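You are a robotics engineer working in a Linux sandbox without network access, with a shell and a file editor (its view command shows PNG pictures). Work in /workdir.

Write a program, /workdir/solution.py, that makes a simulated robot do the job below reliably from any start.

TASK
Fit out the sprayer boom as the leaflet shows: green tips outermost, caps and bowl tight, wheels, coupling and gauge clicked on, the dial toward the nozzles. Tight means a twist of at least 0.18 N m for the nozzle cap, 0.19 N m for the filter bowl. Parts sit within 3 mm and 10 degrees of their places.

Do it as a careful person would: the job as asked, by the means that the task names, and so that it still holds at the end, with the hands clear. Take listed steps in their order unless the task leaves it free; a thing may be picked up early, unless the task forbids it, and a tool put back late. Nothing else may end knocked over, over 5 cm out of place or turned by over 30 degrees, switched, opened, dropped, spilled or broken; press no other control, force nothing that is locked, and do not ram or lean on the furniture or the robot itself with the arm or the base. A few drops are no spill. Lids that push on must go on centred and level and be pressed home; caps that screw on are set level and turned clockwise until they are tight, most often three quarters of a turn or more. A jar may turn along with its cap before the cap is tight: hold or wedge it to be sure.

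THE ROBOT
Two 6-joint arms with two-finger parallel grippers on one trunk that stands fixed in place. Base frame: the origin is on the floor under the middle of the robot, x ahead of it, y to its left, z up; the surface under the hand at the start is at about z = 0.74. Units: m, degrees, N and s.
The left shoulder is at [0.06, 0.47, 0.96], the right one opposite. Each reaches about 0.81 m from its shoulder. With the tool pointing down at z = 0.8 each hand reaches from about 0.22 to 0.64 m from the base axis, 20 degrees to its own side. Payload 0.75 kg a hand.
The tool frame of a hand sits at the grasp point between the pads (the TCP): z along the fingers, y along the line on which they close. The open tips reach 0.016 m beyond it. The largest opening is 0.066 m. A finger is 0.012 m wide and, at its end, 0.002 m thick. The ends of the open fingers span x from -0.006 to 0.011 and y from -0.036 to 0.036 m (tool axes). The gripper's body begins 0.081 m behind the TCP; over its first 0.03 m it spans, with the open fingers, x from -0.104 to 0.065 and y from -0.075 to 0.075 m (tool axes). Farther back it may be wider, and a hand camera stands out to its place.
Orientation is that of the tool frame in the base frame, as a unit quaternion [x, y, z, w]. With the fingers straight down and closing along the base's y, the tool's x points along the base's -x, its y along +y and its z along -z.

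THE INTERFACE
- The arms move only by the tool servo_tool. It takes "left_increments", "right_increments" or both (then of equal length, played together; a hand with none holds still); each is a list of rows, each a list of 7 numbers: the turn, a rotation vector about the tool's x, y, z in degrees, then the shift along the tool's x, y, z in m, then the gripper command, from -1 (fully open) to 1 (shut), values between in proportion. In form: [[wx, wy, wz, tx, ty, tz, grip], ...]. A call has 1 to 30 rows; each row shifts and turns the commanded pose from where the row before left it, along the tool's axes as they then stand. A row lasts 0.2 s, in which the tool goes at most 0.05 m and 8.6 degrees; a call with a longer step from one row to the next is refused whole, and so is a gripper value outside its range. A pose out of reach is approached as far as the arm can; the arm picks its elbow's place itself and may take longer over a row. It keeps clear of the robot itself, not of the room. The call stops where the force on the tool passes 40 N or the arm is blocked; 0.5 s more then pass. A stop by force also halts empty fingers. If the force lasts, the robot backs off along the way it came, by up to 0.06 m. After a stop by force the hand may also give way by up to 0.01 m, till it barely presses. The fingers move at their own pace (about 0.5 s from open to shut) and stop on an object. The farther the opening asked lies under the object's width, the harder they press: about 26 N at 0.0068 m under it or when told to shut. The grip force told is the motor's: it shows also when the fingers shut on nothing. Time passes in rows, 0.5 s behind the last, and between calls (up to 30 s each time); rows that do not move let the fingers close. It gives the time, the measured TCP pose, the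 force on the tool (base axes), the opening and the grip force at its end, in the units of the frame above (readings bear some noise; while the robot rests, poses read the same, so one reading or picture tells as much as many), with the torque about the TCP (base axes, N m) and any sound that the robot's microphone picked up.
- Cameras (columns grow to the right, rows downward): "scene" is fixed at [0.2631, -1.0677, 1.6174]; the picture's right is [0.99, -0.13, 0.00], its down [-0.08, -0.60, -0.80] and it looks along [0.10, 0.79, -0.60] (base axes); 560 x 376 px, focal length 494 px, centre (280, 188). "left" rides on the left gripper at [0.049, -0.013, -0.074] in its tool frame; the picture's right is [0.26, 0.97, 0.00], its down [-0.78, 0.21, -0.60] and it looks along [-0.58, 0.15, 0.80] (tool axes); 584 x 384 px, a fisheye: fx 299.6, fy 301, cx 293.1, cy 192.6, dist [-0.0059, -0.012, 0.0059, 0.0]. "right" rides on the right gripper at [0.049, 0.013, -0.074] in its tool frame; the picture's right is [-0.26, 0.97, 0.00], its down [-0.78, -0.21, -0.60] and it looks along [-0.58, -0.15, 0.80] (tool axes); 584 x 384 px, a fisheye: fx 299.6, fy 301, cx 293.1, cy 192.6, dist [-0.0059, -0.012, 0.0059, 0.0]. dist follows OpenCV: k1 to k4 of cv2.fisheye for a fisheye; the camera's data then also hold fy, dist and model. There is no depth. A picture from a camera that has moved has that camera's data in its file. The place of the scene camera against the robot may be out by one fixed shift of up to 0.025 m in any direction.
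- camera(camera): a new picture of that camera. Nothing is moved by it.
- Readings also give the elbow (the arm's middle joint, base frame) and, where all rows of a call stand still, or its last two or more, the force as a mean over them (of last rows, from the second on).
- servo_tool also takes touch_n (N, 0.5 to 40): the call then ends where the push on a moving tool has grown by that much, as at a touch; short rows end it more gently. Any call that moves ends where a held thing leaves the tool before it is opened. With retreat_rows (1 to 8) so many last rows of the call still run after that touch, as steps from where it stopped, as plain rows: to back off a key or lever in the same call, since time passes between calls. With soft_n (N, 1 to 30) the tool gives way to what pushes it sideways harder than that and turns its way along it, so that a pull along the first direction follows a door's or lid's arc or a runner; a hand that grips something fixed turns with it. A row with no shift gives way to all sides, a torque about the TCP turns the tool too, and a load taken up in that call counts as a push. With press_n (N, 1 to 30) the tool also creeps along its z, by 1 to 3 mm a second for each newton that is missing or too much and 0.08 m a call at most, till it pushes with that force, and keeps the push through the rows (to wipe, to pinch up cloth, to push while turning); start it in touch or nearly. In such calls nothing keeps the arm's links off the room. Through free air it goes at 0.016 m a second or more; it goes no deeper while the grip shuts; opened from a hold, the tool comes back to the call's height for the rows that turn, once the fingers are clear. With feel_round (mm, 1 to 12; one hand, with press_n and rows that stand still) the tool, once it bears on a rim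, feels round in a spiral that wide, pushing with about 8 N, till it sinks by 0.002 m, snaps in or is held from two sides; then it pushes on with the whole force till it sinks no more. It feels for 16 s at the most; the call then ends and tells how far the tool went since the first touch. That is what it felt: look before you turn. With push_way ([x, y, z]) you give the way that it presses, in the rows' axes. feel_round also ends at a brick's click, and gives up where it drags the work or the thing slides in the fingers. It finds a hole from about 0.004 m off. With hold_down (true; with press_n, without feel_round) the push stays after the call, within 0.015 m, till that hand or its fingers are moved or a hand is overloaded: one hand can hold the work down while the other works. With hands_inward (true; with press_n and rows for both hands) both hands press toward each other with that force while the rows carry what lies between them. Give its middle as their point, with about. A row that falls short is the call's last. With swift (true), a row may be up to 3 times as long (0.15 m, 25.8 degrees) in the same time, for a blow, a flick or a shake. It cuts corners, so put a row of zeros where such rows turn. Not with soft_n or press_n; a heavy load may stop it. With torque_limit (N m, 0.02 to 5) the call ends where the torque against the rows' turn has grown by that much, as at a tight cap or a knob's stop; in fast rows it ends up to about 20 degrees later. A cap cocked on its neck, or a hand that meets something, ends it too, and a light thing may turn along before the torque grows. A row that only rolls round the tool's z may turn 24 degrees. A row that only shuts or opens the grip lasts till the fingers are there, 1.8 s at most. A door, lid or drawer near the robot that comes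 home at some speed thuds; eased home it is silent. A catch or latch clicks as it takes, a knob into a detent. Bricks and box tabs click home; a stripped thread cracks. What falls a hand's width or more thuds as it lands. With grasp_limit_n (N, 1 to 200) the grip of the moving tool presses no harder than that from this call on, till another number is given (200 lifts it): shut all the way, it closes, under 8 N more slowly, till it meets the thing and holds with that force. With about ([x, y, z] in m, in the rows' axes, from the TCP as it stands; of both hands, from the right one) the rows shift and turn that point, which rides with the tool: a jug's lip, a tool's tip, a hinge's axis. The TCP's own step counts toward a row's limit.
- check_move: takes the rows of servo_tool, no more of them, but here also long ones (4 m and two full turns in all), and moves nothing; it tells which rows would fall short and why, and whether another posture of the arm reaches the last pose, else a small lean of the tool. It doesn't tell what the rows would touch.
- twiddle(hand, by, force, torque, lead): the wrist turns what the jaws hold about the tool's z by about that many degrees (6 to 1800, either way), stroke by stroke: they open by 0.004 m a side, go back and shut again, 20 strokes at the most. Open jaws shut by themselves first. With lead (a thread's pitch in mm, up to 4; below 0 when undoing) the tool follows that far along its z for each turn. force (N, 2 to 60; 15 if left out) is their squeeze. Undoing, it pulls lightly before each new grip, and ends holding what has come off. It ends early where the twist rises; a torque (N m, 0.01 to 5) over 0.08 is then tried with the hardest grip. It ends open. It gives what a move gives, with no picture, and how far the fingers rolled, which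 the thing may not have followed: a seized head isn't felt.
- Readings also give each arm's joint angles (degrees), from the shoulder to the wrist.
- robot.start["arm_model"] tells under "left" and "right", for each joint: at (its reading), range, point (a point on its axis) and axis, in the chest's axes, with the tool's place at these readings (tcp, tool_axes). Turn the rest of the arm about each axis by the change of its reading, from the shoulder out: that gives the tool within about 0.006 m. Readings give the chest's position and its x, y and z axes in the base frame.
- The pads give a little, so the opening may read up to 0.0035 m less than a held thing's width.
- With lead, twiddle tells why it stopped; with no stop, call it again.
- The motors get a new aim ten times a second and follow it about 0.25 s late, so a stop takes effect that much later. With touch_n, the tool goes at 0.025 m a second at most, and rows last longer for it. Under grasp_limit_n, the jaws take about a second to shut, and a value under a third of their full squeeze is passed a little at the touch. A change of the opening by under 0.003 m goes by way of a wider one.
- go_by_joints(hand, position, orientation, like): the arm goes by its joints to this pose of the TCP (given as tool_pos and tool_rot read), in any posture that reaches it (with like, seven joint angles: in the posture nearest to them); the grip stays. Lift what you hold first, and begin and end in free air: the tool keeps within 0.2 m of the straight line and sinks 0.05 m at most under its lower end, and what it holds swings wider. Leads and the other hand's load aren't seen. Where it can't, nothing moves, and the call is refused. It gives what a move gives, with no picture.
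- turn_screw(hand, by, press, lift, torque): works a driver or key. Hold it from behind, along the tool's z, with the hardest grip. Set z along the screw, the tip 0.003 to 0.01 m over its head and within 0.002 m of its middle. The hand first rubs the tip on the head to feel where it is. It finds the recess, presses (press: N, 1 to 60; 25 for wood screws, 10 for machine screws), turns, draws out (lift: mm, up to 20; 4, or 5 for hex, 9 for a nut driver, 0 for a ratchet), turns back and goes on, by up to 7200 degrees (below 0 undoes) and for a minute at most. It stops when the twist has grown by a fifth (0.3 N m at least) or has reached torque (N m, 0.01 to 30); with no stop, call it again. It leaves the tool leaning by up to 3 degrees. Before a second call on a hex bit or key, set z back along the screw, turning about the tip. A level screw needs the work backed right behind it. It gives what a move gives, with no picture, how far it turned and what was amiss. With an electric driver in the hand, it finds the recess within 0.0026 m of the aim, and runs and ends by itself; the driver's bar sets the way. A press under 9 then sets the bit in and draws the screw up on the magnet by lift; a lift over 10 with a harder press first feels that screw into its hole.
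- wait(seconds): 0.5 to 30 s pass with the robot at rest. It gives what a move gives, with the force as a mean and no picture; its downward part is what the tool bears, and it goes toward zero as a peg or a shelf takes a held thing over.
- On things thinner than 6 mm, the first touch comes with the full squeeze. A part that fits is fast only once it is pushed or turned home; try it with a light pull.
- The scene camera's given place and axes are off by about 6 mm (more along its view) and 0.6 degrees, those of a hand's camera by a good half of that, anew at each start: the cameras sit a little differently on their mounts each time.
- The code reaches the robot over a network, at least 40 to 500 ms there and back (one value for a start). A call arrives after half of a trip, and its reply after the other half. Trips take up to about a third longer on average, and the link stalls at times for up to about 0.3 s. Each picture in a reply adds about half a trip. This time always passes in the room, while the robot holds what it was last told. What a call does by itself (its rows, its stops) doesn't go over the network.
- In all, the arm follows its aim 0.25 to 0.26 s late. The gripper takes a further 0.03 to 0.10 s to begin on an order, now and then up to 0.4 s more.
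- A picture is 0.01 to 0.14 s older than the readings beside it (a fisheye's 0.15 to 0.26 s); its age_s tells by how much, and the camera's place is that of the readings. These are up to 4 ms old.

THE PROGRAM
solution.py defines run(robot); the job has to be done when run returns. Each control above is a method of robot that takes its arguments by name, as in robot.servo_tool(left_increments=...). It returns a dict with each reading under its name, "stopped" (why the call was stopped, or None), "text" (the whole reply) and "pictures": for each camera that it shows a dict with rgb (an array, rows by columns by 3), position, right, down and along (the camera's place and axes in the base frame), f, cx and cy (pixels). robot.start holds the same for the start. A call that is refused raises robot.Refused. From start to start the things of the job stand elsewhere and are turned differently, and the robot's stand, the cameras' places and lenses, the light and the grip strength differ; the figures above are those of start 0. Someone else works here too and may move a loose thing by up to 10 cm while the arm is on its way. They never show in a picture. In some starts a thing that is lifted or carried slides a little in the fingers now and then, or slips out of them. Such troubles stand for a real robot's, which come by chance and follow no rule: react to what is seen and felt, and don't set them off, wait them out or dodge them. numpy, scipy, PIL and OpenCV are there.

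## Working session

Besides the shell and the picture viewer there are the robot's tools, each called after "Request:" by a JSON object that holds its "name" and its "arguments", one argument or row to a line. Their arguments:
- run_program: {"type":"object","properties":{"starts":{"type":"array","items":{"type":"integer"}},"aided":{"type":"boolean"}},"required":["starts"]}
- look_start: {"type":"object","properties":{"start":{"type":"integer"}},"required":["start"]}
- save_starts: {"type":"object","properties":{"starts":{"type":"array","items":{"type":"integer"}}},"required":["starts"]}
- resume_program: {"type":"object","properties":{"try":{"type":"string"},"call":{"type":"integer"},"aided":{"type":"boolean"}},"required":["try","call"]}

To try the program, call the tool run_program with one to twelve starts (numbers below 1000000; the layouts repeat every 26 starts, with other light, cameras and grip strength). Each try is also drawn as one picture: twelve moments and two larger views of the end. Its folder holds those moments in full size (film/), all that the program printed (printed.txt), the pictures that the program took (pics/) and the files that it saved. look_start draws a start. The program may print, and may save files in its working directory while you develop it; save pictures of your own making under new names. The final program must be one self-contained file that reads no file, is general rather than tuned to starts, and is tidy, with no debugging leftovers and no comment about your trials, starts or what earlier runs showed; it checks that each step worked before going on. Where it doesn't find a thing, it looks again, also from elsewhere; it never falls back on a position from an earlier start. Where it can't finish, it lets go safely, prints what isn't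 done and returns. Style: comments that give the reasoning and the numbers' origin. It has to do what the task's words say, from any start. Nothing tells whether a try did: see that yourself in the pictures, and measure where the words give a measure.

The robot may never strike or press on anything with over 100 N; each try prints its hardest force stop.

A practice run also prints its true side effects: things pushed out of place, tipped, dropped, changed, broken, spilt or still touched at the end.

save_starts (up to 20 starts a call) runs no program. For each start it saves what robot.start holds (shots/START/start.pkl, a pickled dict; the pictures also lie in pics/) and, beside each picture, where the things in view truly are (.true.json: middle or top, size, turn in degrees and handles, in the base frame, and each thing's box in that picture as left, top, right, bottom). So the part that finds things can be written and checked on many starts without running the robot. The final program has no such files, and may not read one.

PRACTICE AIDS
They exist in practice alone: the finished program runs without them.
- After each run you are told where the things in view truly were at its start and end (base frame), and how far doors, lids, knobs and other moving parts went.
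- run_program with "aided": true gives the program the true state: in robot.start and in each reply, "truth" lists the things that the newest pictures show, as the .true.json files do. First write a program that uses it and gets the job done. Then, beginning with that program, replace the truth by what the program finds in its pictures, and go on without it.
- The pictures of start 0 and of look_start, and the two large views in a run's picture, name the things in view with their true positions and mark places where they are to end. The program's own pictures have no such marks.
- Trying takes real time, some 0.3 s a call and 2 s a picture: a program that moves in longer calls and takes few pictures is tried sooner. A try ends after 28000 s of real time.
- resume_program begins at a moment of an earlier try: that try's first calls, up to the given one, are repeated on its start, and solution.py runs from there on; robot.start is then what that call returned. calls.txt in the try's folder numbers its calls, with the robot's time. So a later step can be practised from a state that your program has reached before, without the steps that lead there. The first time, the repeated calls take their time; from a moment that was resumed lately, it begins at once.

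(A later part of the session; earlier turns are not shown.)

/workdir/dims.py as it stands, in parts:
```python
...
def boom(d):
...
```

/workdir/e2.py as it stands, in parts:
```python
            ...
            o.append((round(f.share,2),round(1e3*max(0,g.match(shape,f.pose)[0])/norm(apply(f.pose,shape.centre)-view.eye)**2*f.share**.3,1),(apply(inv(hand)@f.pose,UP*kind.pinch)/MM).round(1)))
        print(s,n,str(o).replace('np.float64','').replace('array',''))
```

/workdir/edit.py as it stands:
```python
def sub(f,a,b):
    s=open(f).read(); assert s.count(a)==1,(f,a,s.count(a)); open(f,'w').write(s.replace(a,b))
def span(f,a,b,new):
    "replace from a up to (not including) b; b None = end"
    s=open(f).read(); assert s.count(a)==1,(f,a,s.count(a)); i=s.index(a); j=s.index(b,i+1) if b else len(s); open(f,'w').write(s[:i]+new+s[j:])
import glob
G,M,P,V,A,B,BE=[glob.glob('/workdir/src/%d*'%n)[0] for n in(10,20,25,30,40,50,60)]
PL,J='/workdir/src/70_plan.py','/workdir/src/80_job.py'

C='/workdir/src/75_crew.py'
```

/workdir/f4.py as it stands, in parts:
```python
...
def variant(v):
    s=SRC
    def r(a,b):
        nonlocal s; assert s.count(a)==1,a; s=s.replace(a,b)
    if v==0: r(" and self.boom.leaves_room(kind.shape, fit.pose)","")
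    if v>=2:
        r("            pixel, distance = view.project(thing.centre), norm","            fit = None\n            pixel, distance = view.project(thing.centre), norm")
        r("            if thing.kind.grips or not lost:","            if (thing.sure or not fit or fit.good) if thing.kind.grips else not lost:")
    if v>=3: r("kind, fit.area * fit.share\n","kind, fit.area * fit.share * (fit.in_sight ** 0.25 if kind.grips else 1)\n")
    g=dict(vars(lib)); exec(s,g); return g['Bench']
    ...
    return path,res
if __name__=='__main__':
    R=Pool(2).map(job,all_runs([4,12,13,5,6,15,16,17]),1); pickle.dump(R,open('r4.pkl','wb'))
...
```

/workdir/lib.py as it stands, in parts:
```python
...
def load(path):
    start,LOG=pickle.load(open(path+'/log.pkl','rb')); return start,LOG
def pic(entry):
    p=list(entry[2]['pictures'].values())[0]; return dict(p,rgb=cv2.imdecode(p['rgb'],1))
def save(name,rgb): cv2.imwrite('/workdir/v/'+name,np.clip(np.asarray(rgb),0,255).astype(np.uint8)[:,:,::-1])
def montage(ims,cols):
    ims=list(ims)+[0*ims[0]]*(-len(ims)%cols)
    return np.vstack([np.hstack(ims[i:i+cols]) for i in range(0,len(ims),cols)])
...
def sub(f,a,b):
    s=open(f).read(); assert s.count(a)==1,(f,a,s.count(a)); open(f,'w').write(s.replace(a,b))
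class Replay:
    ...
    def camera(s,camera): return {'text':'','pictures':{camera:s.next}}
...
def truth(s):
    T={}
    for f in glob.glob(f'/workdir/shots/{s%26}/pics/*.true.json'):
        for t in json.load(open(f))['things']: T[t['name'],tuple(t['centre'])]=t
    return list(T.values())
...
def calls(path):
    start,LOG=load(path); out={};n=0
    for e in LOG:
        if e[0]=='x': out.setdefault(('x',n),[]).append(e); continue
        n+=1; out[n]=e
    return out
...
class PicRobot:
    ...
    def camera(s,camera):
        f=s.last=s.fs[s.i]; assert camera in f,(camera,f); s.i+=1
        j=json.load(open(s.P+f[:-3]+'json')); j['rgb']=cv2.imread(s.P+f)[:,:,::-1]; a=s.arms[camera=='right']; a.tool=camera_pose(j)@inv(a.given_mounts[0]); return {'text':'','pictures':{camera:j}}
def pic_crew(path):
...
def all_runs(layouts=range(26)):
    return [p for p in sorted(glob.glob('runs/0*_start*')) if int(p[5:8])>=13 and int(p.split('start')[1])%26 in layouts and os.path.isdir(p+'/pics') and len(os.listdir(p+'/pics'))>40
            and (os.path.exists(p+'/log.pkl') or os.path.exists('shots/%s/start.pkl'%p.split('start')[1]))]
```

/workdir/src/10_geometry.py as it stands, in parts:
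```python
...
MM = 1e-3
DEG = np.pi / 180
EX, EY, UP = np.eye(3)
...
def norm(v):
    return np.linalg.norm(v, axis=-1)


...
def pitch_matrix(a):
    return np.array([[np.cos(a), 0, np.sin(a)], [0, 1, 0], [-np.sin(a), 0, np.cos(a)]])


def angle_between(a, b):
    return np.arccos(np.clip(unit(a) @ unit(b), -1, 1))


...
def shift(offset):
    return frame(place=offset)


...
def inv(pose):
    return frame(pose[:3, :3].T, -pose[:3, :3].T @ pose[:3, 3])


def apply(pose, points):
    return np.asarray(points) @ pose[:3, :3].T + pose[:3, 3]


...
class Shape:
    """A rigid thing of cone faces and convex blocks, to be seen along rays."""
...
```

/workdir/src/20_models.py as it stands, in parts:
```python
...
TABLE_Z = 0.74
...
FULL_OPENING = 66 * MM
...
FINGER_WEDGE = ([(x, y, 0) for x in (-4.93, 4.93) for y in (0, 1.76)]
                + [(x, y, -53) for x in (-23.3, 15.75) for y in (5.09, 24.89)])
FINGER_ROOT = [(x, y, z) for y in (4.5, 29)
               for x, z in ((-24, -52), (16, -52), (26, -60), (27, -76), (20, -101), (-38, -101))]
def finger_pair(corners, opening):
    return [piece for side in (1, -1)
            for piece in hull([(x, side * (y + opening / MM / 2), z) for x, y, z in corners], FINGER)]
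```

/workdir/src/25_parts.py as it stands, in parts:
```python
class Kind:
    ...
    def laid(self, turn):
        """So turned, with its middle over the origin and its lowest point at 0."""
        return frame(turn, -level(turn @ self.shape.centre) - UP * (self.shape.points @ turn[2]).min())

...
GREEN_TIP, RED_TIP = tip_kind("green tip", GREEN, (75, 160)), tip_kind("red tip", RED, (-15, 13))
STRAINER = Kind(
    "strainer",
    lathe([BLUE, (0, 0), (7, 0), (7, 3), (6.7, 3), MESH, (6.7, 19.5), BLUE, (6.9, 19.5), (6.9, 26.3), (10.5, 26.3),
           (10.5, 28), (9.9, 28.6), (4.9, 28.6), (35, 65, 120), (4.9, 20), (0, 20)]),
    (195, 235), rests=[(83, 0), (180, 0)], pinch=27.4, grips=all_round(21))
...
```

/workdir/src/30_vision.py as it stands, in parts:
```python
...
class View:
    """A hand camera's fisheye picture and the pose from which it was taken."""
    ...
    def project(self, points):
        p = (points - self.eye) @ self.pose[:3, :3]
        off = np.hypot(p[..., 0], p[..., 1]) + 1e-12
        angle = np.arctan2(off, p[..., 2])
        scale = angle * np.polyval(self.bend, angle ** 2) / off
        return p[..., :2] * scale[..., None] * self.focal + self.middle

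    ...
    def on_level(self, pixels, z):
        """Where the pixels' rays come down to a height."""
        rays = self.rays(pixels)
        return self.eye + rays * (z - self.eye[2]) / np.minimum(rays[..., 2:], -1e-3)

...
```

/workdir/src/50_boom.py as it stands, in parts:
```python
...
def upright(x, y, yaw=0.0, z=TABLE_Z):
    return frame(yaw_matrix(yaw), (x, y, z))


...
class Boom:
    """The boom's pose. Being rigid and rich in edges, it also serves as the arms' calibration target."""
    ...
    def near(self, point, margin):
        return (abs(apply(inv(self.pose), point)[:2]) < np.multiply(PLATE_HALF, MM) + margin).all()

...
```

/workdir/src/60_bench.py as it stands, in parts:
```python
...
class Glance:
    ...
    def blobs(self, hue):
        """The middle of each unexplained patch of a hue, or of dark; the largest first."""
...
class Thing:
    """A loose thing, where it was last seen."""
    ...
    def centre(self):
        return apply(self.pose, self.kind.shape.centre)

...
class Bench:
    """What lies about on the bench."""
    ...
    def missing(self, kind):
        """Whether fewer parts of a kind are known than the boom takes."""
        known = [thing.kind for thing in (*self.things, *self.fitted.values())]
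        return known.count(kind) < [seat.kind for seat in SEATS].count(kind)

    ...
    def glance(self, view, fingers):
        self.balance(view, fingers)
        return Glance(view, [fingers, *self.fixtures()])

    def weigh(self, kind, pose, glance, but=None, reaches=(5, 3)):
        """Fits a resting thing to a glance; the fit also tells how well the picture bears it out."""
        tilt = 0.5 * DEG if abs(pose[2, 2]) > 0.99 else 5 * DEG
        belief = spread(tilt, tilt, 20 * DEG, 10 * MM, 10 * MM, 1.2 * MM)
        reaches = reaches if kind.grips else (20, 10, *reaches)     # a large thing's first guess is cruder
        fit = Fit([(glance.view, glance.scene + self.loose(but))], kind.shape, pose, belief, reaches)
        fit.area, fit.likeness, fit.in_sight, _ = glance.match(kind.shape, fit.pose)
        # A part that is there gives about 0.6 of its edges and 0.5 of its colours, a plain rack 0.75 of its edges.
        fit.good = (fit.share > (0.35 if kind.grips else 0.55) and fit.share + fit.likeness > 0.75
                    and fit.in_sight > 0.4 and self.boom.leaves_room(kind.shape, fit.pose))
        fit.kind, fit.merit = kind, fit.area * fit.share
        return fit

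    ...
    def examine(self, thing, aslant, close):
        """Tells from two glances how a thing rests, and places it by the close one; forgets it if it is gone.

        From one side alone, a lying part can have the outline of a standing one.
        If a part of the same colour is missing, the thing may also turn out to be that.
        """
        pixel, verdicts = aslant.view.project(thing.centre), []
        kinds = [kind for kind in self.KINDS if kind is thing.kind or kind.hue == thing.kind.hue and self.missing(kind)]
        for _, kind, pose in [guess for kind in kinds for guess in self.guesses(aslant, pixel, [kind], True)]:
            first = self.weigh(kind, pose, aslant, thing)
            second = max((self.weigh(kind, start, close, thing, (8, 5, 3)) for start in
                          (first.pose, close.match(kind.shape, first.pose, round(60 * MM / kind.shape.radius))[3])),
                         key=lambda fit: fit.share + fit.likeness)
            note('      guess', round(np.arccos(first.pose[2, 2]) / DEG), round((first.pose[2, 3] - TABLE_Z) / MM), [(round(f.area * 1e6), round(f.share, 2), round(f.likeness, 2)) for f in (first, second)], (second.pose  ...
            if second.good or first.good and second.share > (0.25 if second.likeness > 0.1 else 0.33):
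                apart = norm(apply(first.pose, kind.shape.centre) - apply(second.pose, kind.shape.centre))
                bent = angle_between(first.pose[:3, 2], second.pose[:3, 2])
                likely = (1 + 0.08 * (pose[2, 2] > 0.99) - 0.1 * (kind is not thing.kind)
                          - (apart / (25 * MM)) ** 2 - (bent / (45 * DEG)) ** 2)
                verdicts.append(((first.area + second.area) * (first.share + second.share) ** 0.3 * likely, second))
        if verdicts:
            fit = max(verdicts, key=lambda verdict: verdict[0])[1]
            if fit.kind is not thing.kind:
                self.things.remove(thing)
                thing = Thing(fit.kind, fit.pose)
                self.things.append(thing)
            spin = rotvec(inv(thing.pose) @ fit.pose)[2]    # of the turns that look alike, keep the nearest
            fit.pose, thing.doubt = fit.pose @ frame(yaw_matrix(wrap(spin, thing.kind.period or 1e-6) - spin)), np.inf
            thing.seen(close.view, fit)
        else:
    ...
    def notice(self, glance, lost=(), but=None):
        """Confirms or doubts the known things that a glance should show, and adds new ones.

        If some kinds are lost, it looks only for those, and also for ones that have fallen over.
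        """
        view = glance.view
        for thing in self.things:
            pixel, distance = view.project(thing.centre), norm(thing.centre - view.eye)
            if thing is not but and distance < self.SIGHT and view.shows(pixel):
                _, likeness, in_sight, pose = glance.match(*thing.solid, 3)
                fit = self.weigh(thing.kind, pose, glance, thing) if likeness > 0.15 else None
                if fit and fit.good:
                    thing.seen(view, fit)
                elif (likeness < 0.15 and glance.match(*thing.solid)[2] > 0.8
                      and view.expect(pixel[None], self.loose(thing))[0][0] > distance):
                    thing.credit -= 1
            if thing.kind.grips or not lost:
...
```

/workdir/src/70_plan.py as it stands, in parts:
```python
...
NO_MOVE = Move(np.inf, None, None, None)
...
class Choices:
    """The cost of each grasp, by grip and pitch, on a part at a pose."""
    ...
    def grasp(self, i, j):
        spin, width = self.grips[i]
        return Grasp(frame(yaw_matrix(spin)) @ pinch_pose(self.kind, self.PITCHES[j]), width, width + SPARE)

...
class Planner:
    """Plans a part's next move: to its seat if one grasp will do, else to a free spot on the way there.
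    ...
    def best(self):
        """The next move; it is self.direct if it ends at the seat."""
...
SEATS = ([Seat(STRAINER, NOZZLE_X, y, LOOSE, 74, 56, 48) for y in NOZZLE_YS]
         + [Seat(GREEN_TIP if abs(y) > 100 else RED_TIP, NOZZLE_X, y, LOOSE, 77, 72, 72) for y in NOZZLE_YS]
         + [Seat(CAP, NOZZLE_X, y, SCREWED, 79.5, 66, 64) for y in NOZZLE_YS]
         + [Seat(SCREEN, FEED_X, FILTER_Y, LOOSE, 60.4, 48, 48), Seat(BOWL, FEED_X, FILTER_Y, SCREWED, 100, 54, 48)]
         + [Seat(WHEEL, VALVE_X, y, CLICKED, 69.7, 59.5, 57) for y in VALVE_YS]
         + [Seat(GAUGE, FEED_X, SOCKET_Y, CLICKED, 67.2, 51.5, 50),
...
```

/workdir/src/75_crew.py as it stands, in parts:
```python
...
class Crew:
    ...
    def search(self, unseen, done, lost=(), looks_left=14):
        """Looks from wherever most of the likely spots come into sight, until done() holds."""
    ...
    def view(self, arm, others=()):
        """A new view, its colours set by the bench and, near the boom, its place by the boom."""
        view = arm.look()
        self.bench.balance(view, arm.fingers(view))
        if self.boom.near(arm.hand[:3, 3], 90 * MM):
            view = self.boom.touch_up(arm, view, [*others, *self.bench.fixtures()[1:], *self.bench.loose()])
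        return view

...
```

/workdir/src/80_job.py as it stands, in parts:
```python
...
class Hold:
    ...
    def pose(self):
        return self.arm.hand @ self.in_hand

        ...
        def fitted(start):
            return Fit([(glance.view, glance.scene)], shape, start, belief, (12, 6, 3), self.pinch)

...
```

```bash
cd /workdir && export OMP_NUM_THREADS=1 && cat > ed18.py <<'E'
from edit import *
sub(BE,"            pixel, distance = view.project(thing.centre), norm(thing.centre - view.eye)\n","            pixel, distance, fit = view.project(thing.centre), norm(thing.centre - view.eye), None\n")
sub(BE,'''            if thing.kind.grips or not lost:
''','''            doubtful = fit and not fit.good and not thing.sure      # such a part leaves its patch open to new guesses
            if not (doubtful if thing.kind.grips else lost):
''')
E
python3 ed18.py; python3 - <<'E'
from lib import *
for s in (4,16): print([(t['centre'],t['tilt']) for t in truth(s) if 'red' in t['name']])
E
grep -h "pick red" -A9 runs/017_start134/note.txt runs/018_start146/note.txt | grep "pick\|moved" | cut -c1-150
for s in 692772 763840 489169 17632; do echo == $s; cat runs/021_start$s/printed.txt; grep -v "servo_tool$\|camera$" runs/021_start$s/calls.txt | cut -c1-200; done
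```

```text
[([0.469, -0.005, 0.761], 0), ([0.549, 0.049, 0.761], 0)]
[([0.472, -0.005, 0.761], 0), ([0.538, 0.423, 0.751], 0)]
[43]   pick red tip [ 0.47 -0.    0.76] left rescue 5.0 pitch 12 lean 12 open 17.21
[47]     moved [ 0.26 -0.13 -0.19] [-0.1  -0.03 -0.  ] tilt 0 
[66]   pick red tip [0.56 0.05 0.75] left rescue 7.1 pitch 34 lean 34 open 17.07
[70]   pick red tip [0.55 0.05 0.76] left rescue 6.6 pitch 28 lean 28 open 16.99
[80]   pick red tip [0.55 0.05 0.76] left rescue 7.0 pitch 25 lean 25 open 16.97
[86]     moved [ 0.34 -0.21  0.09] [-0.06  0.07 -0.  ] tilt 0 
[248]   pick red tip [0.34 0.04 0.75] right direct 0.3 pitch 12 lean 12 open 19.8
[253]     moved [ 0.1   0.05 -0.13] [0.07 0.03 0.  ] tilt 0 
[269]   pick red tip [0.38 0.19 0.75] left relay 0 2.0 pitch 6 lean 6 open 19.8
[275]     moved [-1.2   1.29 -0.06] [-0.03  0.06  0.  ] tilt 0 
[292]   pick red tip [ 0.32 -0.    0.75] right direct 0.2 pitch 0 lean 0 open 19.8
[298]     moved [-1.43  1.15 -0.1 ] [-0.09  0.06  0.  ] tilt 0 
[36]   pick red tip [ 0.47 -0.    0.76] left rescue 5.4 pitch 9 lean 9 open 17.57
[41]     moved [0. 0. 0.] [0. 0. 0.] tilt 0 
[41]   pick red tip [ 0.47 -0.03  0.76] right rescue 1.9 pitch 5 lean 5 open 16.79
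[46]     moved [-0.07 -0.02 -0.33] [ 0.04 -0.17 -0.  ] tilt 0 
[202]   pick red tip [ 0.35 -0.09  0.75] right direct 0.3 pitch 12 lean 12 open 19.8
[207]     moved [-0.67  0.23 -0.21] [0.04 0.31 0.  ] tilt 0 
[224]   pick red tip [0.54 0.42 0.75] left relay 0 2.0 pitch 6 lean 6 open 19.8
[229]     moved [1.15 1.28 0.05] [-0.23  0.01 -0.  ] tilt 0 
[244]   pick red tip [ 0.32 -0.    0.75] right direct 0.2 pitch 0 lean 0 open 19.8
[251]     moved [ 0.75 -1.06 -0.15] [ 0.08 -0.01 -0.  ] tilt 0 
== 692772
Setback: the right arm was stopped on its way.
The boom is fitted out.
== 763840
Setback: the left hand has met something.
Setback: no hand gets at the strainer.
Setback: the green tip does not stay as it is set down.
Setback: the pictures disagree on how the green tip rests.
Setback: the pictures disagree on how the green tip rests.
The boom is fitted out.
== 489169
Setback: the strainer is no longer where it was.
Setback: the left hand has met something.
Setback: the left hand has met something.
Setback: the gauge is no longer where it was.
The boom is fitted out.
== 17632
Setback: no hand gets at the valve wheel.
Setback: no hand gets at the valve wheel.
Setback: no hand gets at the valve wheel.
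Setback: no hand gets at the valve wheel.
Setback: no hand gets at the valve wheel.
Setback: the right hand has met something.
Setback: no red tip is to be seen.
Setback: no red tip is to be seen.
Setback: no red tip is to be seen.
Setback: the gauge is no longer where it was.
Not done: red tip at -50 mm along the boom; cap at -50 mm along the boom.
```

```bash
cd /workdir && export OMP_NUM_THREADS=1 && cat > f5.py <<'E'
from lib import *
P='runs/%s/pics/'%sys.argv[1]; lo,hi=int(sys.argv[2]),int(sys.argv[3]); h0,h1=int(sys.argv[4]),int(sys.argv[5])
fs=sorted([f for f in os.listdir(P) if f.endswith('png') and 'scene' not in f],key=lambda f:int(f.split('_')[0])); ims=[]
for f in fs:
    if lo<=int(f.split('_')[0])<=hi:
        im=cv2.imread(P+f)[:,:,::-1]; t,s,v=cv2.split(cv2.cvtColor(np.float32(im),cv2.COLOR_RGB2HSV))
        m=cv2.morphologyEx(np.uint8(((t-h0)%360<h1-h0)&(s>.3)&(v>50)),cv2.MORPH_OPEN,np.ones((3,3))); n,_,st,c=cv2.connectedComponentsWithStats(m)
        if n>1 and st[1:,4].max()>450:
            i=1+st[1:,4].argmax(); k=1.3
            o=cv2.warpAffine(im,np.array([[-k,0,80+k*c[i][0]],[0,-k,80+k*c[i][1]]]),(160,160)); cv2.putText(o,f[:-4],(2,12),0,.45,(255,0,255),1); ims.append(o)
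print(len(ims)); save('a.png',montage(ims[:70],10))
E
python3 f5.py 021_start763840 200 900 70 160
```

```text
69
```

View /workdir/v/a.png

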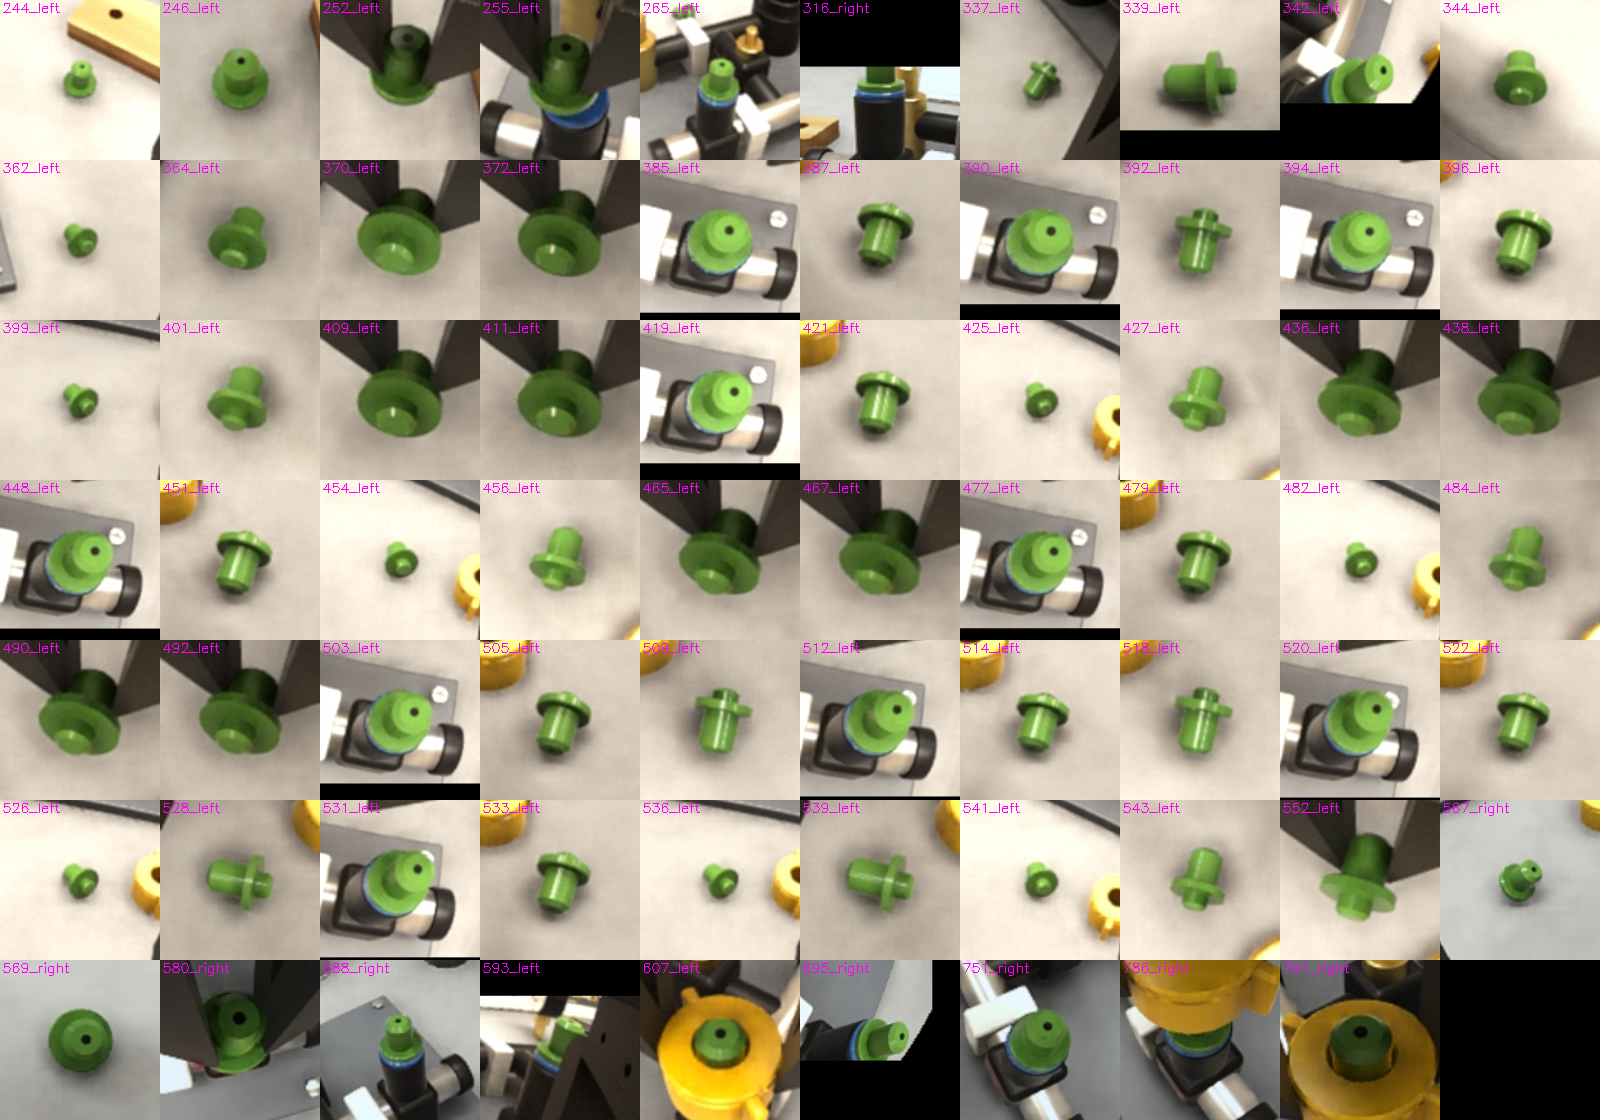

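```bash
cd /workdir && export OMP_NUM_THREADS=1 && cat > f6.py <<'E'
from lib import *
import lib
rb,crew,gl,nxt=pic_crew('runs/021_start763840'); B=crew.bench
for g in gl: B.notice(g)
for _ in range(4): B.notice(nxt())
B.things=[t for t in B.things if t.kind not in (STRAINER,GREEN_TIP) and not B.boom.near(t.centre,0)]
for s in SEATS[:5]: B.fitted[s]=Thing(s.kind,s.pose(B.boom.pose))
def at(n):
    rb.i=[int(f.split('_')[0]) for f in rb.fs].index(n); return nxt()
def note(*a):
    if a[0].strip()=='guess' and V: print(*[str(x).replace('np.float64','').replace('np.float32','') for x in a])
lib.note=note; V=len(sys.argv)>1
for a,b in [(362,364),(385,387),(390,392),(394,396),(399,401),(419,421),(425,427),(448,451),(454,456),(503,505),(512,514),(520,522),(526,528),(531,533),(536,539),(541,543)]:
    ga,gb=at(a),at(b); p=gb.view.on_level(gb.blobs(GREEN_TIP.hue)[0],TABLE_Z+7*MM)
    t=Thing(GREEN_TIP,upright(*p[:2])); t.credit=2; B.things.append(t); B.examine(t,ga,gb)
    if t not in B.things: print(a,b,'gone'); continue
    z=t.pose[:3,2]; pl=Planner(crew.arms,B,t,SEATS[7]); m=pl.best(); h=t.pose@m.grasp.pose
    print(a,b,(t.centre/MM).round(1),'tilt',round(angle_between(z,UP)/DEG),'az',round(np.arctan2(z[1],z[0])/DEG),'->',m.arm.side,round(m.cost,1),'pitch',round(angle_between(m.grasp.pose[:3,2],-UP)/DEG),'lean',round(angle_between(h[:3,2],-UP)/DEG),'handx',h[:3,0].round(1),'handy z',h[2,1].round(2),None if m.end is None else (m.end[:2,3].round(2),round(angle_between(m.end[:3,2],UP)/DEG),round(np.arctan2(m.end[1,2],m.end[0,2])/DEG)),flush=True)
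    B.things.remove(t)
E
time python3 f6.py
```

```text
362 364 [351.8  90.1 747.3] tilt 107 az -80 -> left 9.0 pitch 104 lean 6 handx [-0.2  1.   0.1] handy z 0.09 (array([0.32, 0.08]), 107, -135)/workdir/src/60_bench.py:216: RuntimeWarning: invalid value encountered in arccos
  note('      guess', round(np.arccos(first.pose[2, 2]) / DEG), round((first.pose[2, 3] - TABLE_Z) / MM), [(round(f.area * 1e6), round(f.share, 2), round(f.likeness, 2)) for f in (first, second)], (second.pose - first.pose)[:3, 3] / MM, round(norm(rotvec(second.pose @ inv(first.pose))) / DEG))  #D
Traceback (most recent call last):
  File "/workdir/f6.py", line 15, in <module>
    t=Thing(GREEN_TIP,upright(*p[:2])); t.credit=2; B.things.append(t); B.examine(t,ga,gb)
                                                                        ~~~~~~~~~^^^^^^^^^
  File "/workdir/src/60_bench.py", line 216, in examine
    note('      guess', round(np.arccos(first.pose[2, 2]) / DEG), round((first.pose[2, 3] - TABLE_Z) / MM), [(round(f.area * 1e6), round(f.share, 2), round(f.likeness, 2)) for f in (first, second)], (second.pose - first.pose)[:3, 3] / MM, round(norm(rotvec(second.pose @ inv(first.pose))) / DEG))  #D
                        ~~~~~^^^^^^^^^^^^^^^^^^^^^^^^^^^^^^^^^^^
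ValueError: cannot convert float NaN to integer

real	0m32.528s
user	0m31.864s
sys	0m0.794s
```

```bash
cd /workdir && export OMP_NUM_THREADS=1 && python3 - <<'E'
from edit import *
sub(BE,"round(np.arccos(first.pose[2, 2]) / DEG)","kind.name, round(angle_between(first.pose[:3, 2], UP) / DEG)")
sub('f6.py',"p=gb.view.on_level(gb.blobs(GREEN_TIP.hue)[0],TABLE_Z+7*MM)","p=min([gb.view.on_level(x,TABLE_Z+7*MM) for x in gb.blobs(GREEN_TIP.hue)],key=lambda p:norm(p-[.33,.08,.745]))")
E
time python3 f6.py
```

```text
362 364 [351.8  90.1 747.3] tilt 107 az -80 -> left 9.0 pitch 104 lean 6 handx [-0.2  1.   0.1] handy z 0.09 (array([0.32, 0.08]), 107, -135)
385 387 [322.7  36.3 747.1] tilt 106 az 45 -> left 11.1 pitch 102 lean 13 handx [-0.8  0.6 -0.2] handy z -0.09 None
390 392 [323.6  36.4 746.6] tilt 105 az 45 -> left 11.1 pitch 101 lean 14 handx [-0.7  0.7 -0.2] handy z -0.07 None
394 396 [326.4  39.8 751.5] tilt 180 az -11 -> left 10.8 pitch 171 lean 9 handx [-0.9  0.5 -0.2] handy z 0.02 None
399 401 [323.7  37.3 747. ] tilt 108 az 45 -> left 11.1 pitch 101 lean 16 handx [-0.7  0.7 -0.3] handy z -0.09 None
Still running in the background as job /tmp/bash_jobs.1000/af706f862915 (pid 28179).
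```

```bash
cd /workdir && export OMP_NUM_THREADS=1 && kill -- -$(cat /tmp/bash_jobs.1000/af706f862915/pid); cat /tmp/bash_jobs.1000/af706f862915/stdout | tail -n +6; ps aux --sort=-%cpu | head -4 | cut -c1-150; python3 - <<'E'
from edit import *
sub('f6.py',"lib.note=note;","Planner.rescue=lambda s:NO_MOVE\nlib.note=note;")
sub('f6.py',"m=pl.best(); h=","t0=time.time(); m=pl.best()\n    if m.cost==np.inf: print(a,b,(t.centre/MM).round(1),round(angle_between(z,UP)/DEG),'inf'); B.things.remove(t); continue\n    print(round(time.time()-t0),end='s '); h=")
E
time timeout 500 python3 f6.py
```

```text
419 421 [327.9  22.6 751.5] tilt 180 az 68 -> right 10.8 pitch 164 lean 16 handx [-1.  -0.1 -0.3] handy z 0.03 None
USER       PID %CPU %MEM    VSZ   RSS TTY      STAT START   TIME COMMAND
agent    28182 99.9  0.0      0     0 ?        Zl   05:18   9:53 [python3.13] <defunct>
root      7765  0.7  0.0      0     0 ?        I    Dec23   3:28 [kdamond.0]
7s 362 364 [351.8  90.1 747.3] tilt 107 az -80 -> left 9.0 pitch 104 lean 6 handx [-0.2  1.   0.1] handy z 0.09 (array([0.32, 0.08]), 107, -135)
385 387 [322.7  36.3 747.1] 106 inf
390 392 [323.6  36.4 746.6] 105 inf
394 396 [326.4  39.8 751.5] 180 inf
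399 401 [323.7  37.3 747. ] 108 inf
419 421 [327.9  22.6 751.5] 180 inf
425 427 [325.3  20.3 747.7] 107 inf
448 451 [327.4  22.8 751.3] 180 inf
454 456 [324.5  20.7 747.7] 108 inf
503 505 [326.2  16.5 746.8] 120 inf
512 514 [327.4  17.  747.8] 118 inf
520 522 [326.4  17.2 747.2] 120 inf
526 528 [327.3  17.5 747.1] 107 inf
531 533 [326.5  17.2 748.3] 103 inf
536 539 [327.4  17.6 747.2] 108 inf
541 543 [326.7  17.8 747.7] 107 inf
real	2m21.821s
user	2m20.651s
sys	0m1.221s
```

```bash
cd /workdir && export OMP_NUM_THREADS=1 && sed -n 1,12p f6.py > f7.py && cat >> f7.py <<'E'
print([(t.kind.name,t.centre.round(3).tolist()) for t in B.things if norm(t.centre-[.33,.03,.75])<.15], B.boom.pose[:2,3])
for a,b in [(399,401),(425,427),(541,543)]:
    ga,gb=at(a),at(b); p=min([gb.view.on_level(x,TABLE_Z+7*MM) for x in gb.blobs(GREEN_TIP.hue)],key=lambda p:norm(p-[.33,.08,.745]))
    t=Thing(GREEN_TIP,upright(*p[:2])); t.credit=2; B.things.append(t); B.examine(t,ga,gb)
    pl=Planner(crew.arms,B,t,SEATS[7]); print(a,t.pose.round(3),np.linalg.det(t.pose))
    for pk in pl.picks: print(pk.arm.side,{round(p/DEG):round(c,1) for p,c in zip(Choices.PITCHES,pk.costs.min(0)) if c<np.inf})
    B.things.remove(t)
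for n in (364,370,372,385,387,390,392,394,396,399,401,409,411,419,421,425,427,436,438,541,543,552,554):
    try: g=at(n)
    except ValueError: continue
    h=crew.arms[0].hand; print(n,(h[:3,3]/MM).round(),'x',h[:3,0].round(2),'z',h[:3,2].round(2))
E
time timeout 500 python3 f7.py | sed 's/np.float64//g'
```

```text
[('cap', [0.375, 0.172, 0.749]), ('cap', [0.336, -0.029, 0.75]), ('gauge', [0.362, 0.031, 0.778])] [ 0.47 -0.08]
399 [[ 0.17 -0.72  0.68  0.32]
 [-0.55  0.5   0.67  0.03]
 [-0.82 -0.48 -0.3   0.75]
 [ 0.    0.    0.    1.  ]] 1.0
left {}
right {}
425 [[ 0.26 -0.74  0.62  0.32]
 [-0.55  0.42  0.73  0.01]
 [-0.8  -0.53 -0.3   0.75]
 [ 0.    0.    0.    1.  ]] 0.9999999999999982
left {}
right {}
541 [[ 0.19 -0.71  0.68  0.32]
 [-0.54  0.5   0.68  0.01]
 [-0.82 -0.49 -0.29  0.75]
 [ 0.    0.    0.    1.  ]] 1.0
left {}
right {}
364 [358.  89. 781.] x [-0.23  0.97 -0.09] z [ 0.   -0.09 -1.  ]
370 [355.  81. 765.] x [-0.18  0.98 -0.07] z [-0.02 -0.07 -1.  ]
372 [335.  40. 759.] x [-0.71 -0.69 -0.09] z [ 0.09  0.05 -1.  ]
385 [416.  39. 846.] x [ 1.   -0.   -0.01] z [-0.01  0.   -1.  ]
387 [334.  43. 779.] x [ 0.65  0.64 -0.4 ] z [-0.28 -0.29 -0.91]
390 [413.  37. 840.] x [ 1.    0.01 -0.01] z [-0.01  0.   -1.  ]
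392 [326.  37. 777.] x [ 0.74  0.67 -0.01] z [-0.   -0.01 -1.  ]
394 [417.  36. 850.] x [ 1.   -0.   -0.01] z [-0.01  0.   -1.  ]
396 [330.  42. 781.] x [ 0.62  0.61 -0.5 ] z [-0.35 -0.35 -0.87]
399 [233.  36. 841.] x [-1.  0. -0.] z [ 0.  0. -1.]
401 [329.  37. 777.] x [-0.72 -0.68  0.14] z [-0.09 -0.1  -0.99]
409 [333.  43. 765.] x [-0.71 -0.7  -0.06] z [ 0.04  0.04 -1.  ]
411 [331.  31. 756.] x [-0.74 -0.67 -0.08] z [ 0.06  0.05 -1.  ]
419 [416.  23. 845.] x [ 1.   -0.   -0.01] z [-0.01 -0.   -1.  ]
421 [332.  29. 783.] x [ 0.65  0.64 -0.4 ] z [-0.28 -0.28 -0.92]
425 [240. -13. 841.] x [-0.94 -0.34 -0.  ] z [ 0.    0.01 -1.  ]
427 [331.  21. 780.] x [-0.64 -0.72  0.27] z [-0.2  -0.19 -0.96]
436 [333.  26. 763.] x [-0.66 -0.75  0.05] z [-0.06 -0.02 -1.  ]
438 [332.  30. 755.] x [-0.73 -0.68  0.03] z [-0.02 -0.03 -1.  ]
541 [243. -13. 842.] x [-0.94 -0.34 -0.01] z [ 0.    0.01 -1.  ]
543 [331.  19. 783.] x [-0.63 -0.64  0.43] z [-0.31 -0.29 -0.9 ]
552 [332.  20. 765.] x [-0.64 -0.66  0.4 ] z [-0.29 -0.28 -0.91]
real	0m38.281s
user	0m37.388s
sys	0m1.029s
```

```bash
cd /workdir && grep -l "examine" [a-e]*.py; grep -h " moved .*TRUE" runs/01[3-9]*/note.txt runs/020*/note.txt | sed -E 's/.* tilt ([0-9]+) TRUE.* tilt ([0-9]+) .*/\1 \2/' | grep -E '^[0-9]+ [0-9]+$' | awk '$1>10||$2>10' | sort -k2,2n -k1,1n | awk '{a[$2]=a[$2]" "$1} END{for(k in a) print k":"a[k]}' | sort -n; grep -h " moved " runs/01[78]*/note.txt | sed -E 's/.* tilt ([0-9]+).*/\1/' | awk '$1>10' | sort -n | tr '\n' ' '
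```

```text
c11.py
ed2.py
0: 101 180 180
37: 30 34 35 35 35 36 36 36 36 36 36 36 36 36 36 36 36 36 36 36 37 37 37 37 37 37 37 37 37 38 117 125 180 180
82: 81 82 82 84
83: 82
107: 98 99 99 99 100 100 100 100 101 102 103 104 105 105 105 105 106 106 106 106 106 106 106 106 106 106 106 106 106 106 106 106 106 107 107 107 107 107 107 107 107 107 107 107 107 107 107 107 107 107 107 107 107 107 107 107 107 107 107 107 107 108 108 108 108 108 108 108 108 108 108 108 108 108 108 108 108 108 108 108 108 108 108 108 108 108 108 108 108 108 108 109 109 109 109 109 109 109 110 111 117 180
35 35 35 35 36 36 36 36 36 36 36 37 37 99 100 105 106 106 106 107 107 107 107 108 108 108 108 108 108 108 109 119 123 123 
```

```bash
cd /workdir && export OMP_NUM_THREADS=1 && cat > f8.py <<'E'
"collect examine cases: (tag, kind, start centre, true centre, true tilt, two (picture, pose, fingers pose, width), boom pose)"
from lib import *
from multiprocessing import Pool
def job(path):
    txt=open(path+'/note.txt').read(); out=[]
    L=[(l,re.search(r'TRUE \[([^]]*)\].* tilt (\d+) yaw',l)) for l in txt.split('\n') if ' moved ' in l and 'TRUE [' in l]
    if not any(int(m.group(2))>10 for l,m in L): return []
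    rb,crew,gl,nxt=pic_crew(path); C=calls(path); k=0
    for l,m in L:
        n=int(l[1:l.index(']')]); X=C['x',n][:2]; name,pose=X[0][2][0]; tt=int(m.group(2))
        if tt<=10 and 'tip' not in name: continue
        if norm(np.array(m.group(1).split(),float))>15: continue
        cams=[i for i in range(n,n-12,-1) if C[i][0]=='camera'][:2][::-1]; kind={q.name:q for q in Bench.KINDS}[name]; c=apply(pose,kind.shape.centre)
        V=[]
        for i,x in zip(cams,X):
            side=C[i][1]['camera']; w=next(C[j][2][side+'_width'] for j in range(i,0,-1) if C[j][0]=='servo_tool')
            V.append((pic(C[i]),x[1],x[1]@inv(crew.arms[side=='right'].mount),w))
        out.append((f'{path[5:]}:{n}',name,c,c+np.array(m.group(1).split(),float)*MM,tt,V,crew.boom.pose,[(t.kind.name,t.pose) for t in []]))
    return out
if __name__=='__main__':
    R=sum(Pool(2).map(job,[p for p in all_runs() if os.path.exists(p+'/note.txt') and os.path.exists(p+'/log.pkl')],1),[])
    rb,crew,gl,nxt=pic_crew('runs/021_start763840'); ns=[int(f.split('_')[0]) for f in rb.fs]
    for a,b,c in [(385,387,(323.7,37.3)),(390,392,(323.7,37.3)),(394,396,(323.7,37.3)),(419,421,(325.3,20.3)),(448,451,(324.5,20.7)),(503,505,(327,17.6)),(512,514,(327,17.6)),(520,522,(327,17.6)),(531,533,(327,17.6))]:
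        V=[]
        for n in (a,b):
            rb.i=ns.index(n); g=nxt(); rb.i-=1; V.append((rb.camera('left')['pictures']['left'],g.view.pose,g.scene[0][1],FULL_OPENING))
        c=np.array([*c,747.3])*MM; R.append((f'763840:{b}','green tip',c,c,107,V,crew.boom.pose,[]))
    pickle.dump(R,open('r8.pkl','wb')); print(collections.Counter((r[1],r[4]) for r in R))
E
time timeout 570 python3 f8.py
```

```text
Counter({('green tip', 0): 73, ('red tip', 0): 60, ('green tip', 107): 58, ('red tip', 107): 52, ('green tip', 37): 19, ('red tip', 37): 15, ('strainer', 82): 4, ('strainer', 83): 1})
real	2m30.010s
user	4m23.477s
sys	0m6.042s
```

```bash
cd /workdir && export OMP_NUM_THREADS=1 && cat > f9.py <<'E'
"all hypotheses of examine per case, for tilt priors"
from lib import *
import lib
from multiprocessing import Pool
SRC=open('src/60_bench.py').read()
def variant(t):
    s=SRC.replace("else 5 * DEG","else %g * DEG"%t).replace("        if verdicts:\n","        self.rec=rec\n        if verdicts:\n").replace("        kinds = [kind for kind in self.KINDS if kind is thing.kind or kind.hue == thing.kind.hue and self.missing(kind)]","        rec=[]; kinds=[thing.kind]")
    s=s.replace("                verdicts.append(((first","                rec.append((pose[2,2],first.area+second.area,first.share,second.share,apart,bent,second.pose))\n                verdicts.append(((first")
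    g=dict(vars(lib)); exec(s,g); return g['Bench']
TS=[float(x) for x in sys.argv[1:]]; VS={t:variant(t) for t in TS}
R=pickle.load(open('r8.pkl','rb')); R=[r for i,r in enumerate(R) if r[4] or i%2]
def job(i):
    tag,name,c,tc,tt,V,boom,_=R[i]; kind={q.name:q for q in Bench.KINDS}[name]; res={}
    for t,Bn in VS.items():
        if 'tip' in name: kind.rests[2]=kind.laid(pitch_matrix((39 if t==5 else 37)*DEG))
        bm=Boom([]); bm.pose=boom; B=Bn(bm); th=Thing(kind,shift(c-kind.shape.centre)); B.things=[th]
        G=[B.glance(View(p,pose),(Shape(finger_pair(FINGER_WEDGE,w)+finger_pair(FINGER_ROOT,w),20*MM),f)) for p,pose,f,w in V]
        B.examine(th,*G); res[t]=[(*r[:6],angle_between(r[6][:3,2],UP)/DEG,(apply(r[6],kind.shape.centre)-tc)/MM) for r in B.rec]
    return tag,name,tt,res
if __name__=='__main__': pickle.dump(Pool(2).map(job,range(len(R)),4),open('r9.pkl','wb'))
E
cat > f10.py <<'E'
from lib import *
R=pickle.load(open('r9.pkl','rb'))
for t in R[0][3]:
  for up,down,pw in [(.08,0,.3),(.08,.08,.3),(.08,.15,.3),(.08,.08,.5)]:
    bad=[];E=[]
    for tag,name,tt,res in R:
        if not res[t]: bad.append((tag,tt,None)); continue
        h=max(res[t],key=lambda r:r[1]*(r[2]+r[3])**pw*(1+up*(r[0]>.99)-down*(r[0]<-.99)-(r[4]/.025)**2-(r[5]/45/DEG)**2))
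        if abs(h[6]-tt)>25: bad.append((tag,tt,round(h[6])))
        elif tt: E.append((abs(h[6]-tt),norm(h[7][:2]),abs(h[7][2])))
    print(t,up,down,pw,'tilt/xy/z 50,90,100:',*np.percentile(E,[50,90,100],axis=0).T.round(1),len(bad),*[f"{b[0].replace('_start','/')} {b[1]}>{b[2]};" for b in bad])
E
time timeout 575 python3 f9.py 5 2 1 && python3 f10.py
```

```text
5.0 0.08 0 0.3 tilt/xy/z 50,90,100: [ 0.9  7.5 13.3] [4.3 6.3 8.2] [1.1 2.  3.9] 6 013/38:333 37>116; 015/57:287 37>120; 015/70:328 37>180; 015/70:363 0>None; 016/70:324 0>None; 016/96:298 0>None;
5.0 0.08 0.08 0.3 tilt/xy/z 50,90,100: [ 0.9  7.5 13.3] [4.3 6.3 8.2] [1.1 2.  3.9] 6 013/38:333 37>116; 015/57:287 37>120; 015/70:328 37>180; 015/70:363 0>None; 016/70:324 0>None; 016/96:298 0>None;
5.0 0.08 0.15 0.3 tilt/xy/z 50,90,100: [ 0.9  7.5 13.3] [4.3 6.3 8.2] [1.1 2.  3.9] 5 013/38:333 37>116; 015/57:287 37>120; 015/70:363 0>None; 016/70:324 0>None; 016/96:298 0>None;
5.0 0.08 0.08 0.5 tilt/xy/z 50,90,100: [ 0.9  7.3 13.3] [4.3 6.3 8.2] [1.1 2.  3.4] 6 013/38:333 37>116; 015/57:287 37>120; 015/70:328 37>180; 015/70:363 0>None; 016/70:324 0>None; 016/96:298 0>None;
2.0 0.08 0 0.3 tilt/xy/z 50,90,100: [0.4 1.  3. ] [4.4 6.3 8.1] [1.3 2.3 3.5] 6 013/38:333 37>111; 015/41:185 0>180; 015/70:328 37>180; 015/70:363 0>None; 016/70:324 0>None; 016/96:298 0>None;
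2.0 0.08 0.08 0.3 tilt/xy/z 50,90,100: [0.4 1.  3. ] [4.4 6.3 8.1] [1.3 2.3 3.5] 6 013/38:333 37>111; 015/41:185 0>180; 015/70:328 37>180; 015/70:363 0>None; 016/70:324 0>None; 016/96:298 0>None;
2.0 0.08 0.15 0.3 tilt/xy/z 50,90,100: [0.4 1.  3. ] [4.4 6.3 8.1] [1.3 2.3 3.5] 6 013/38:333 37>111; 015/41:185 0>180; 015/70:328 37>109; 015/70:363 0>None; 016/70:324 0>None; 016/96:298 0>None;
2.0 0.08 0.08 0.5 tilt/xy/z 50,90,100: [0.4 1.  3. ] [4.4 6.3 8.1] [1.3 2.3 3.5] 6 013/38:333 37>111; 015/41:185 0>180; 015/70:328 37>180; 015/70:363 0>None; 016/70:324 0>None; 016/96:298 0>None;
1.0 0.08 0 0.3 tilt/xy/z 50,90,100: [0.2 0.4 1. ] [4.3 6.3 8.1] [1.3 2.3 3.6] 6 013/38:333 37>108; 015/41:185 0>180; 015/70:328 37>180; 015/70:363 0>None; 016/70:324 0>None; 016/96:298 0>None;
1.0 0.08 0.08 0.3 tilt/xy/z 50,90,100: [0.2 0.4 1. ] [4.3 6.3 8.1] [1.3 2.3 3.6] 6 013/38:333 37>108; 015/41:185 0>180; 015/70:328 37>108; 015/70:363 0>None; 016/70:324 0>None; 016/96:298 0>None;
1.0 0.08 0.15 0.3 tilt/xy/z 50,90,100: [0.2 0.4 1. ] [4.3 6.3 8.1] [1.3 2.3 3.6] 6 013/38:333 37>108; 015/41:185 0>180; 015/70:328 37>108; 015/70:363 0>None; 016/70:324 0>None; 016/96:298 0>None;
1.0 0.08 0.08 0.5 tilt/xy/z 50,90,100: [0.2 0.4 1. ] [4.3 6.3 8.1] [1.3 2.3 3.6] 7 013/38:333 37>108; 015/41:185 0>180; 015/57:287 37>108; 015/70:328 37>180; 015/70:363 0>None; 016/70:324 0>None; 016/96:298 0>None;
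real	4m21.895s
user	8m18.933s
sys	0m12.087s
```

```bash
cd /workdir && export OMP_NUM_THREADS=1 && python3 - <<'E'
from edit import *
sub(BE,"else 5 * DEG","else 2 * DEG")
sub(P,"(39, 0)","(37, 0)")
s=open('f8.py').read()
s=s.replace("if not any(int(m.group(2))>10 for l,m in L): return []","pass").replace("if tt<=10 and 'tip' not in name: continue","if name not in ('red tip','valve wheel','gauge','filter screen','filter bowl'): continue")
s=s[:s.index("    R=sum(Pool")]+"""    R=sum(Pool(2).map(job,[p for p in all_runs() if os.path.exists(p+'/note.txt') and os.path.exists(p+'/log.pkl') and os.path.exists(p+'/cal2.pkl') and p[5:8] in ('013','015')][::2],1),[])
    pickle.dump(R,open('r11.pkl','wb')); print(collections.Counter((r[1],r[4]) for r in R))
"""
open('f11.py','w').write(s)
E
cat > f12.py <<'E'
from lib import *
from multiprocessing import Pool
R=pickle.load(open('r11.pkl','rb'))
def job(i):
    tag,name,c,tc,tt,V,boom,_=R[i]; kind={q.name:q for q in Bench.KINDS}[name]; out=[]
    for k in [kind,[q for q in Bench.KINDS if q.hue==kind.hue and q is not kind][-(i%2)]]:
        bm=Boom([]); bm.pose=boom; B=Bench(bm); th=Thing(k,shift(c-k.shape.centre)); B.things=[th]
        G=[B.glance(View(p,pose),(Shape(finger_pair(FINGER_WEDGE,w)+finger_pair(FINGER_ROOT,w),20*MM),f)) for p,pose,f,w in V]
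        B.examine(th,*G); out.append(B.things[0].kind.name if B.things else None)
    return tag,name,tt,*out
if __name__=='__main__':
    O=Pool(2).map(job,range(len(R)),2); print(collections.Counter(o[1:] for o in O)); print([o for o in O if o[1]!=o[3]])
E
time timeout 575 sh -c "python3 f11.py && python3 f12.py"
```

```text
Counter({('red tip', 0): 37, ('red tip', 107): 23, ('valve wheel', 0): 22, ('filter bowl', 0): 14, ('filter screen', 0): 12, ('gauge', 0): 12, ('red tip', 37): 4})
Counter({('red tip', 0, 'red tip', 'red tip'): 37, ('red tip', 107, 'red tip', 'red tip'): 23, ('valve wheel', 0, 'valve wheel', 'valve wheel'): 22, ('filter bowl', 0, 'filter bowl', 'filter bowl'): 14, ('filter screen', 0, 'filter screen', 'filter screen'): 12, ('gauge', 0, 'gauge', 'gauge'): 11, ('red tip', 37, 'red tip', 'red tip'): 4, ('gauge', 0, None, None): 1})
[('013_start30:831', 'gauge', 0, None, None)]
real	3m25.593s
user	6m32.418s
sys	0m7.776s
```

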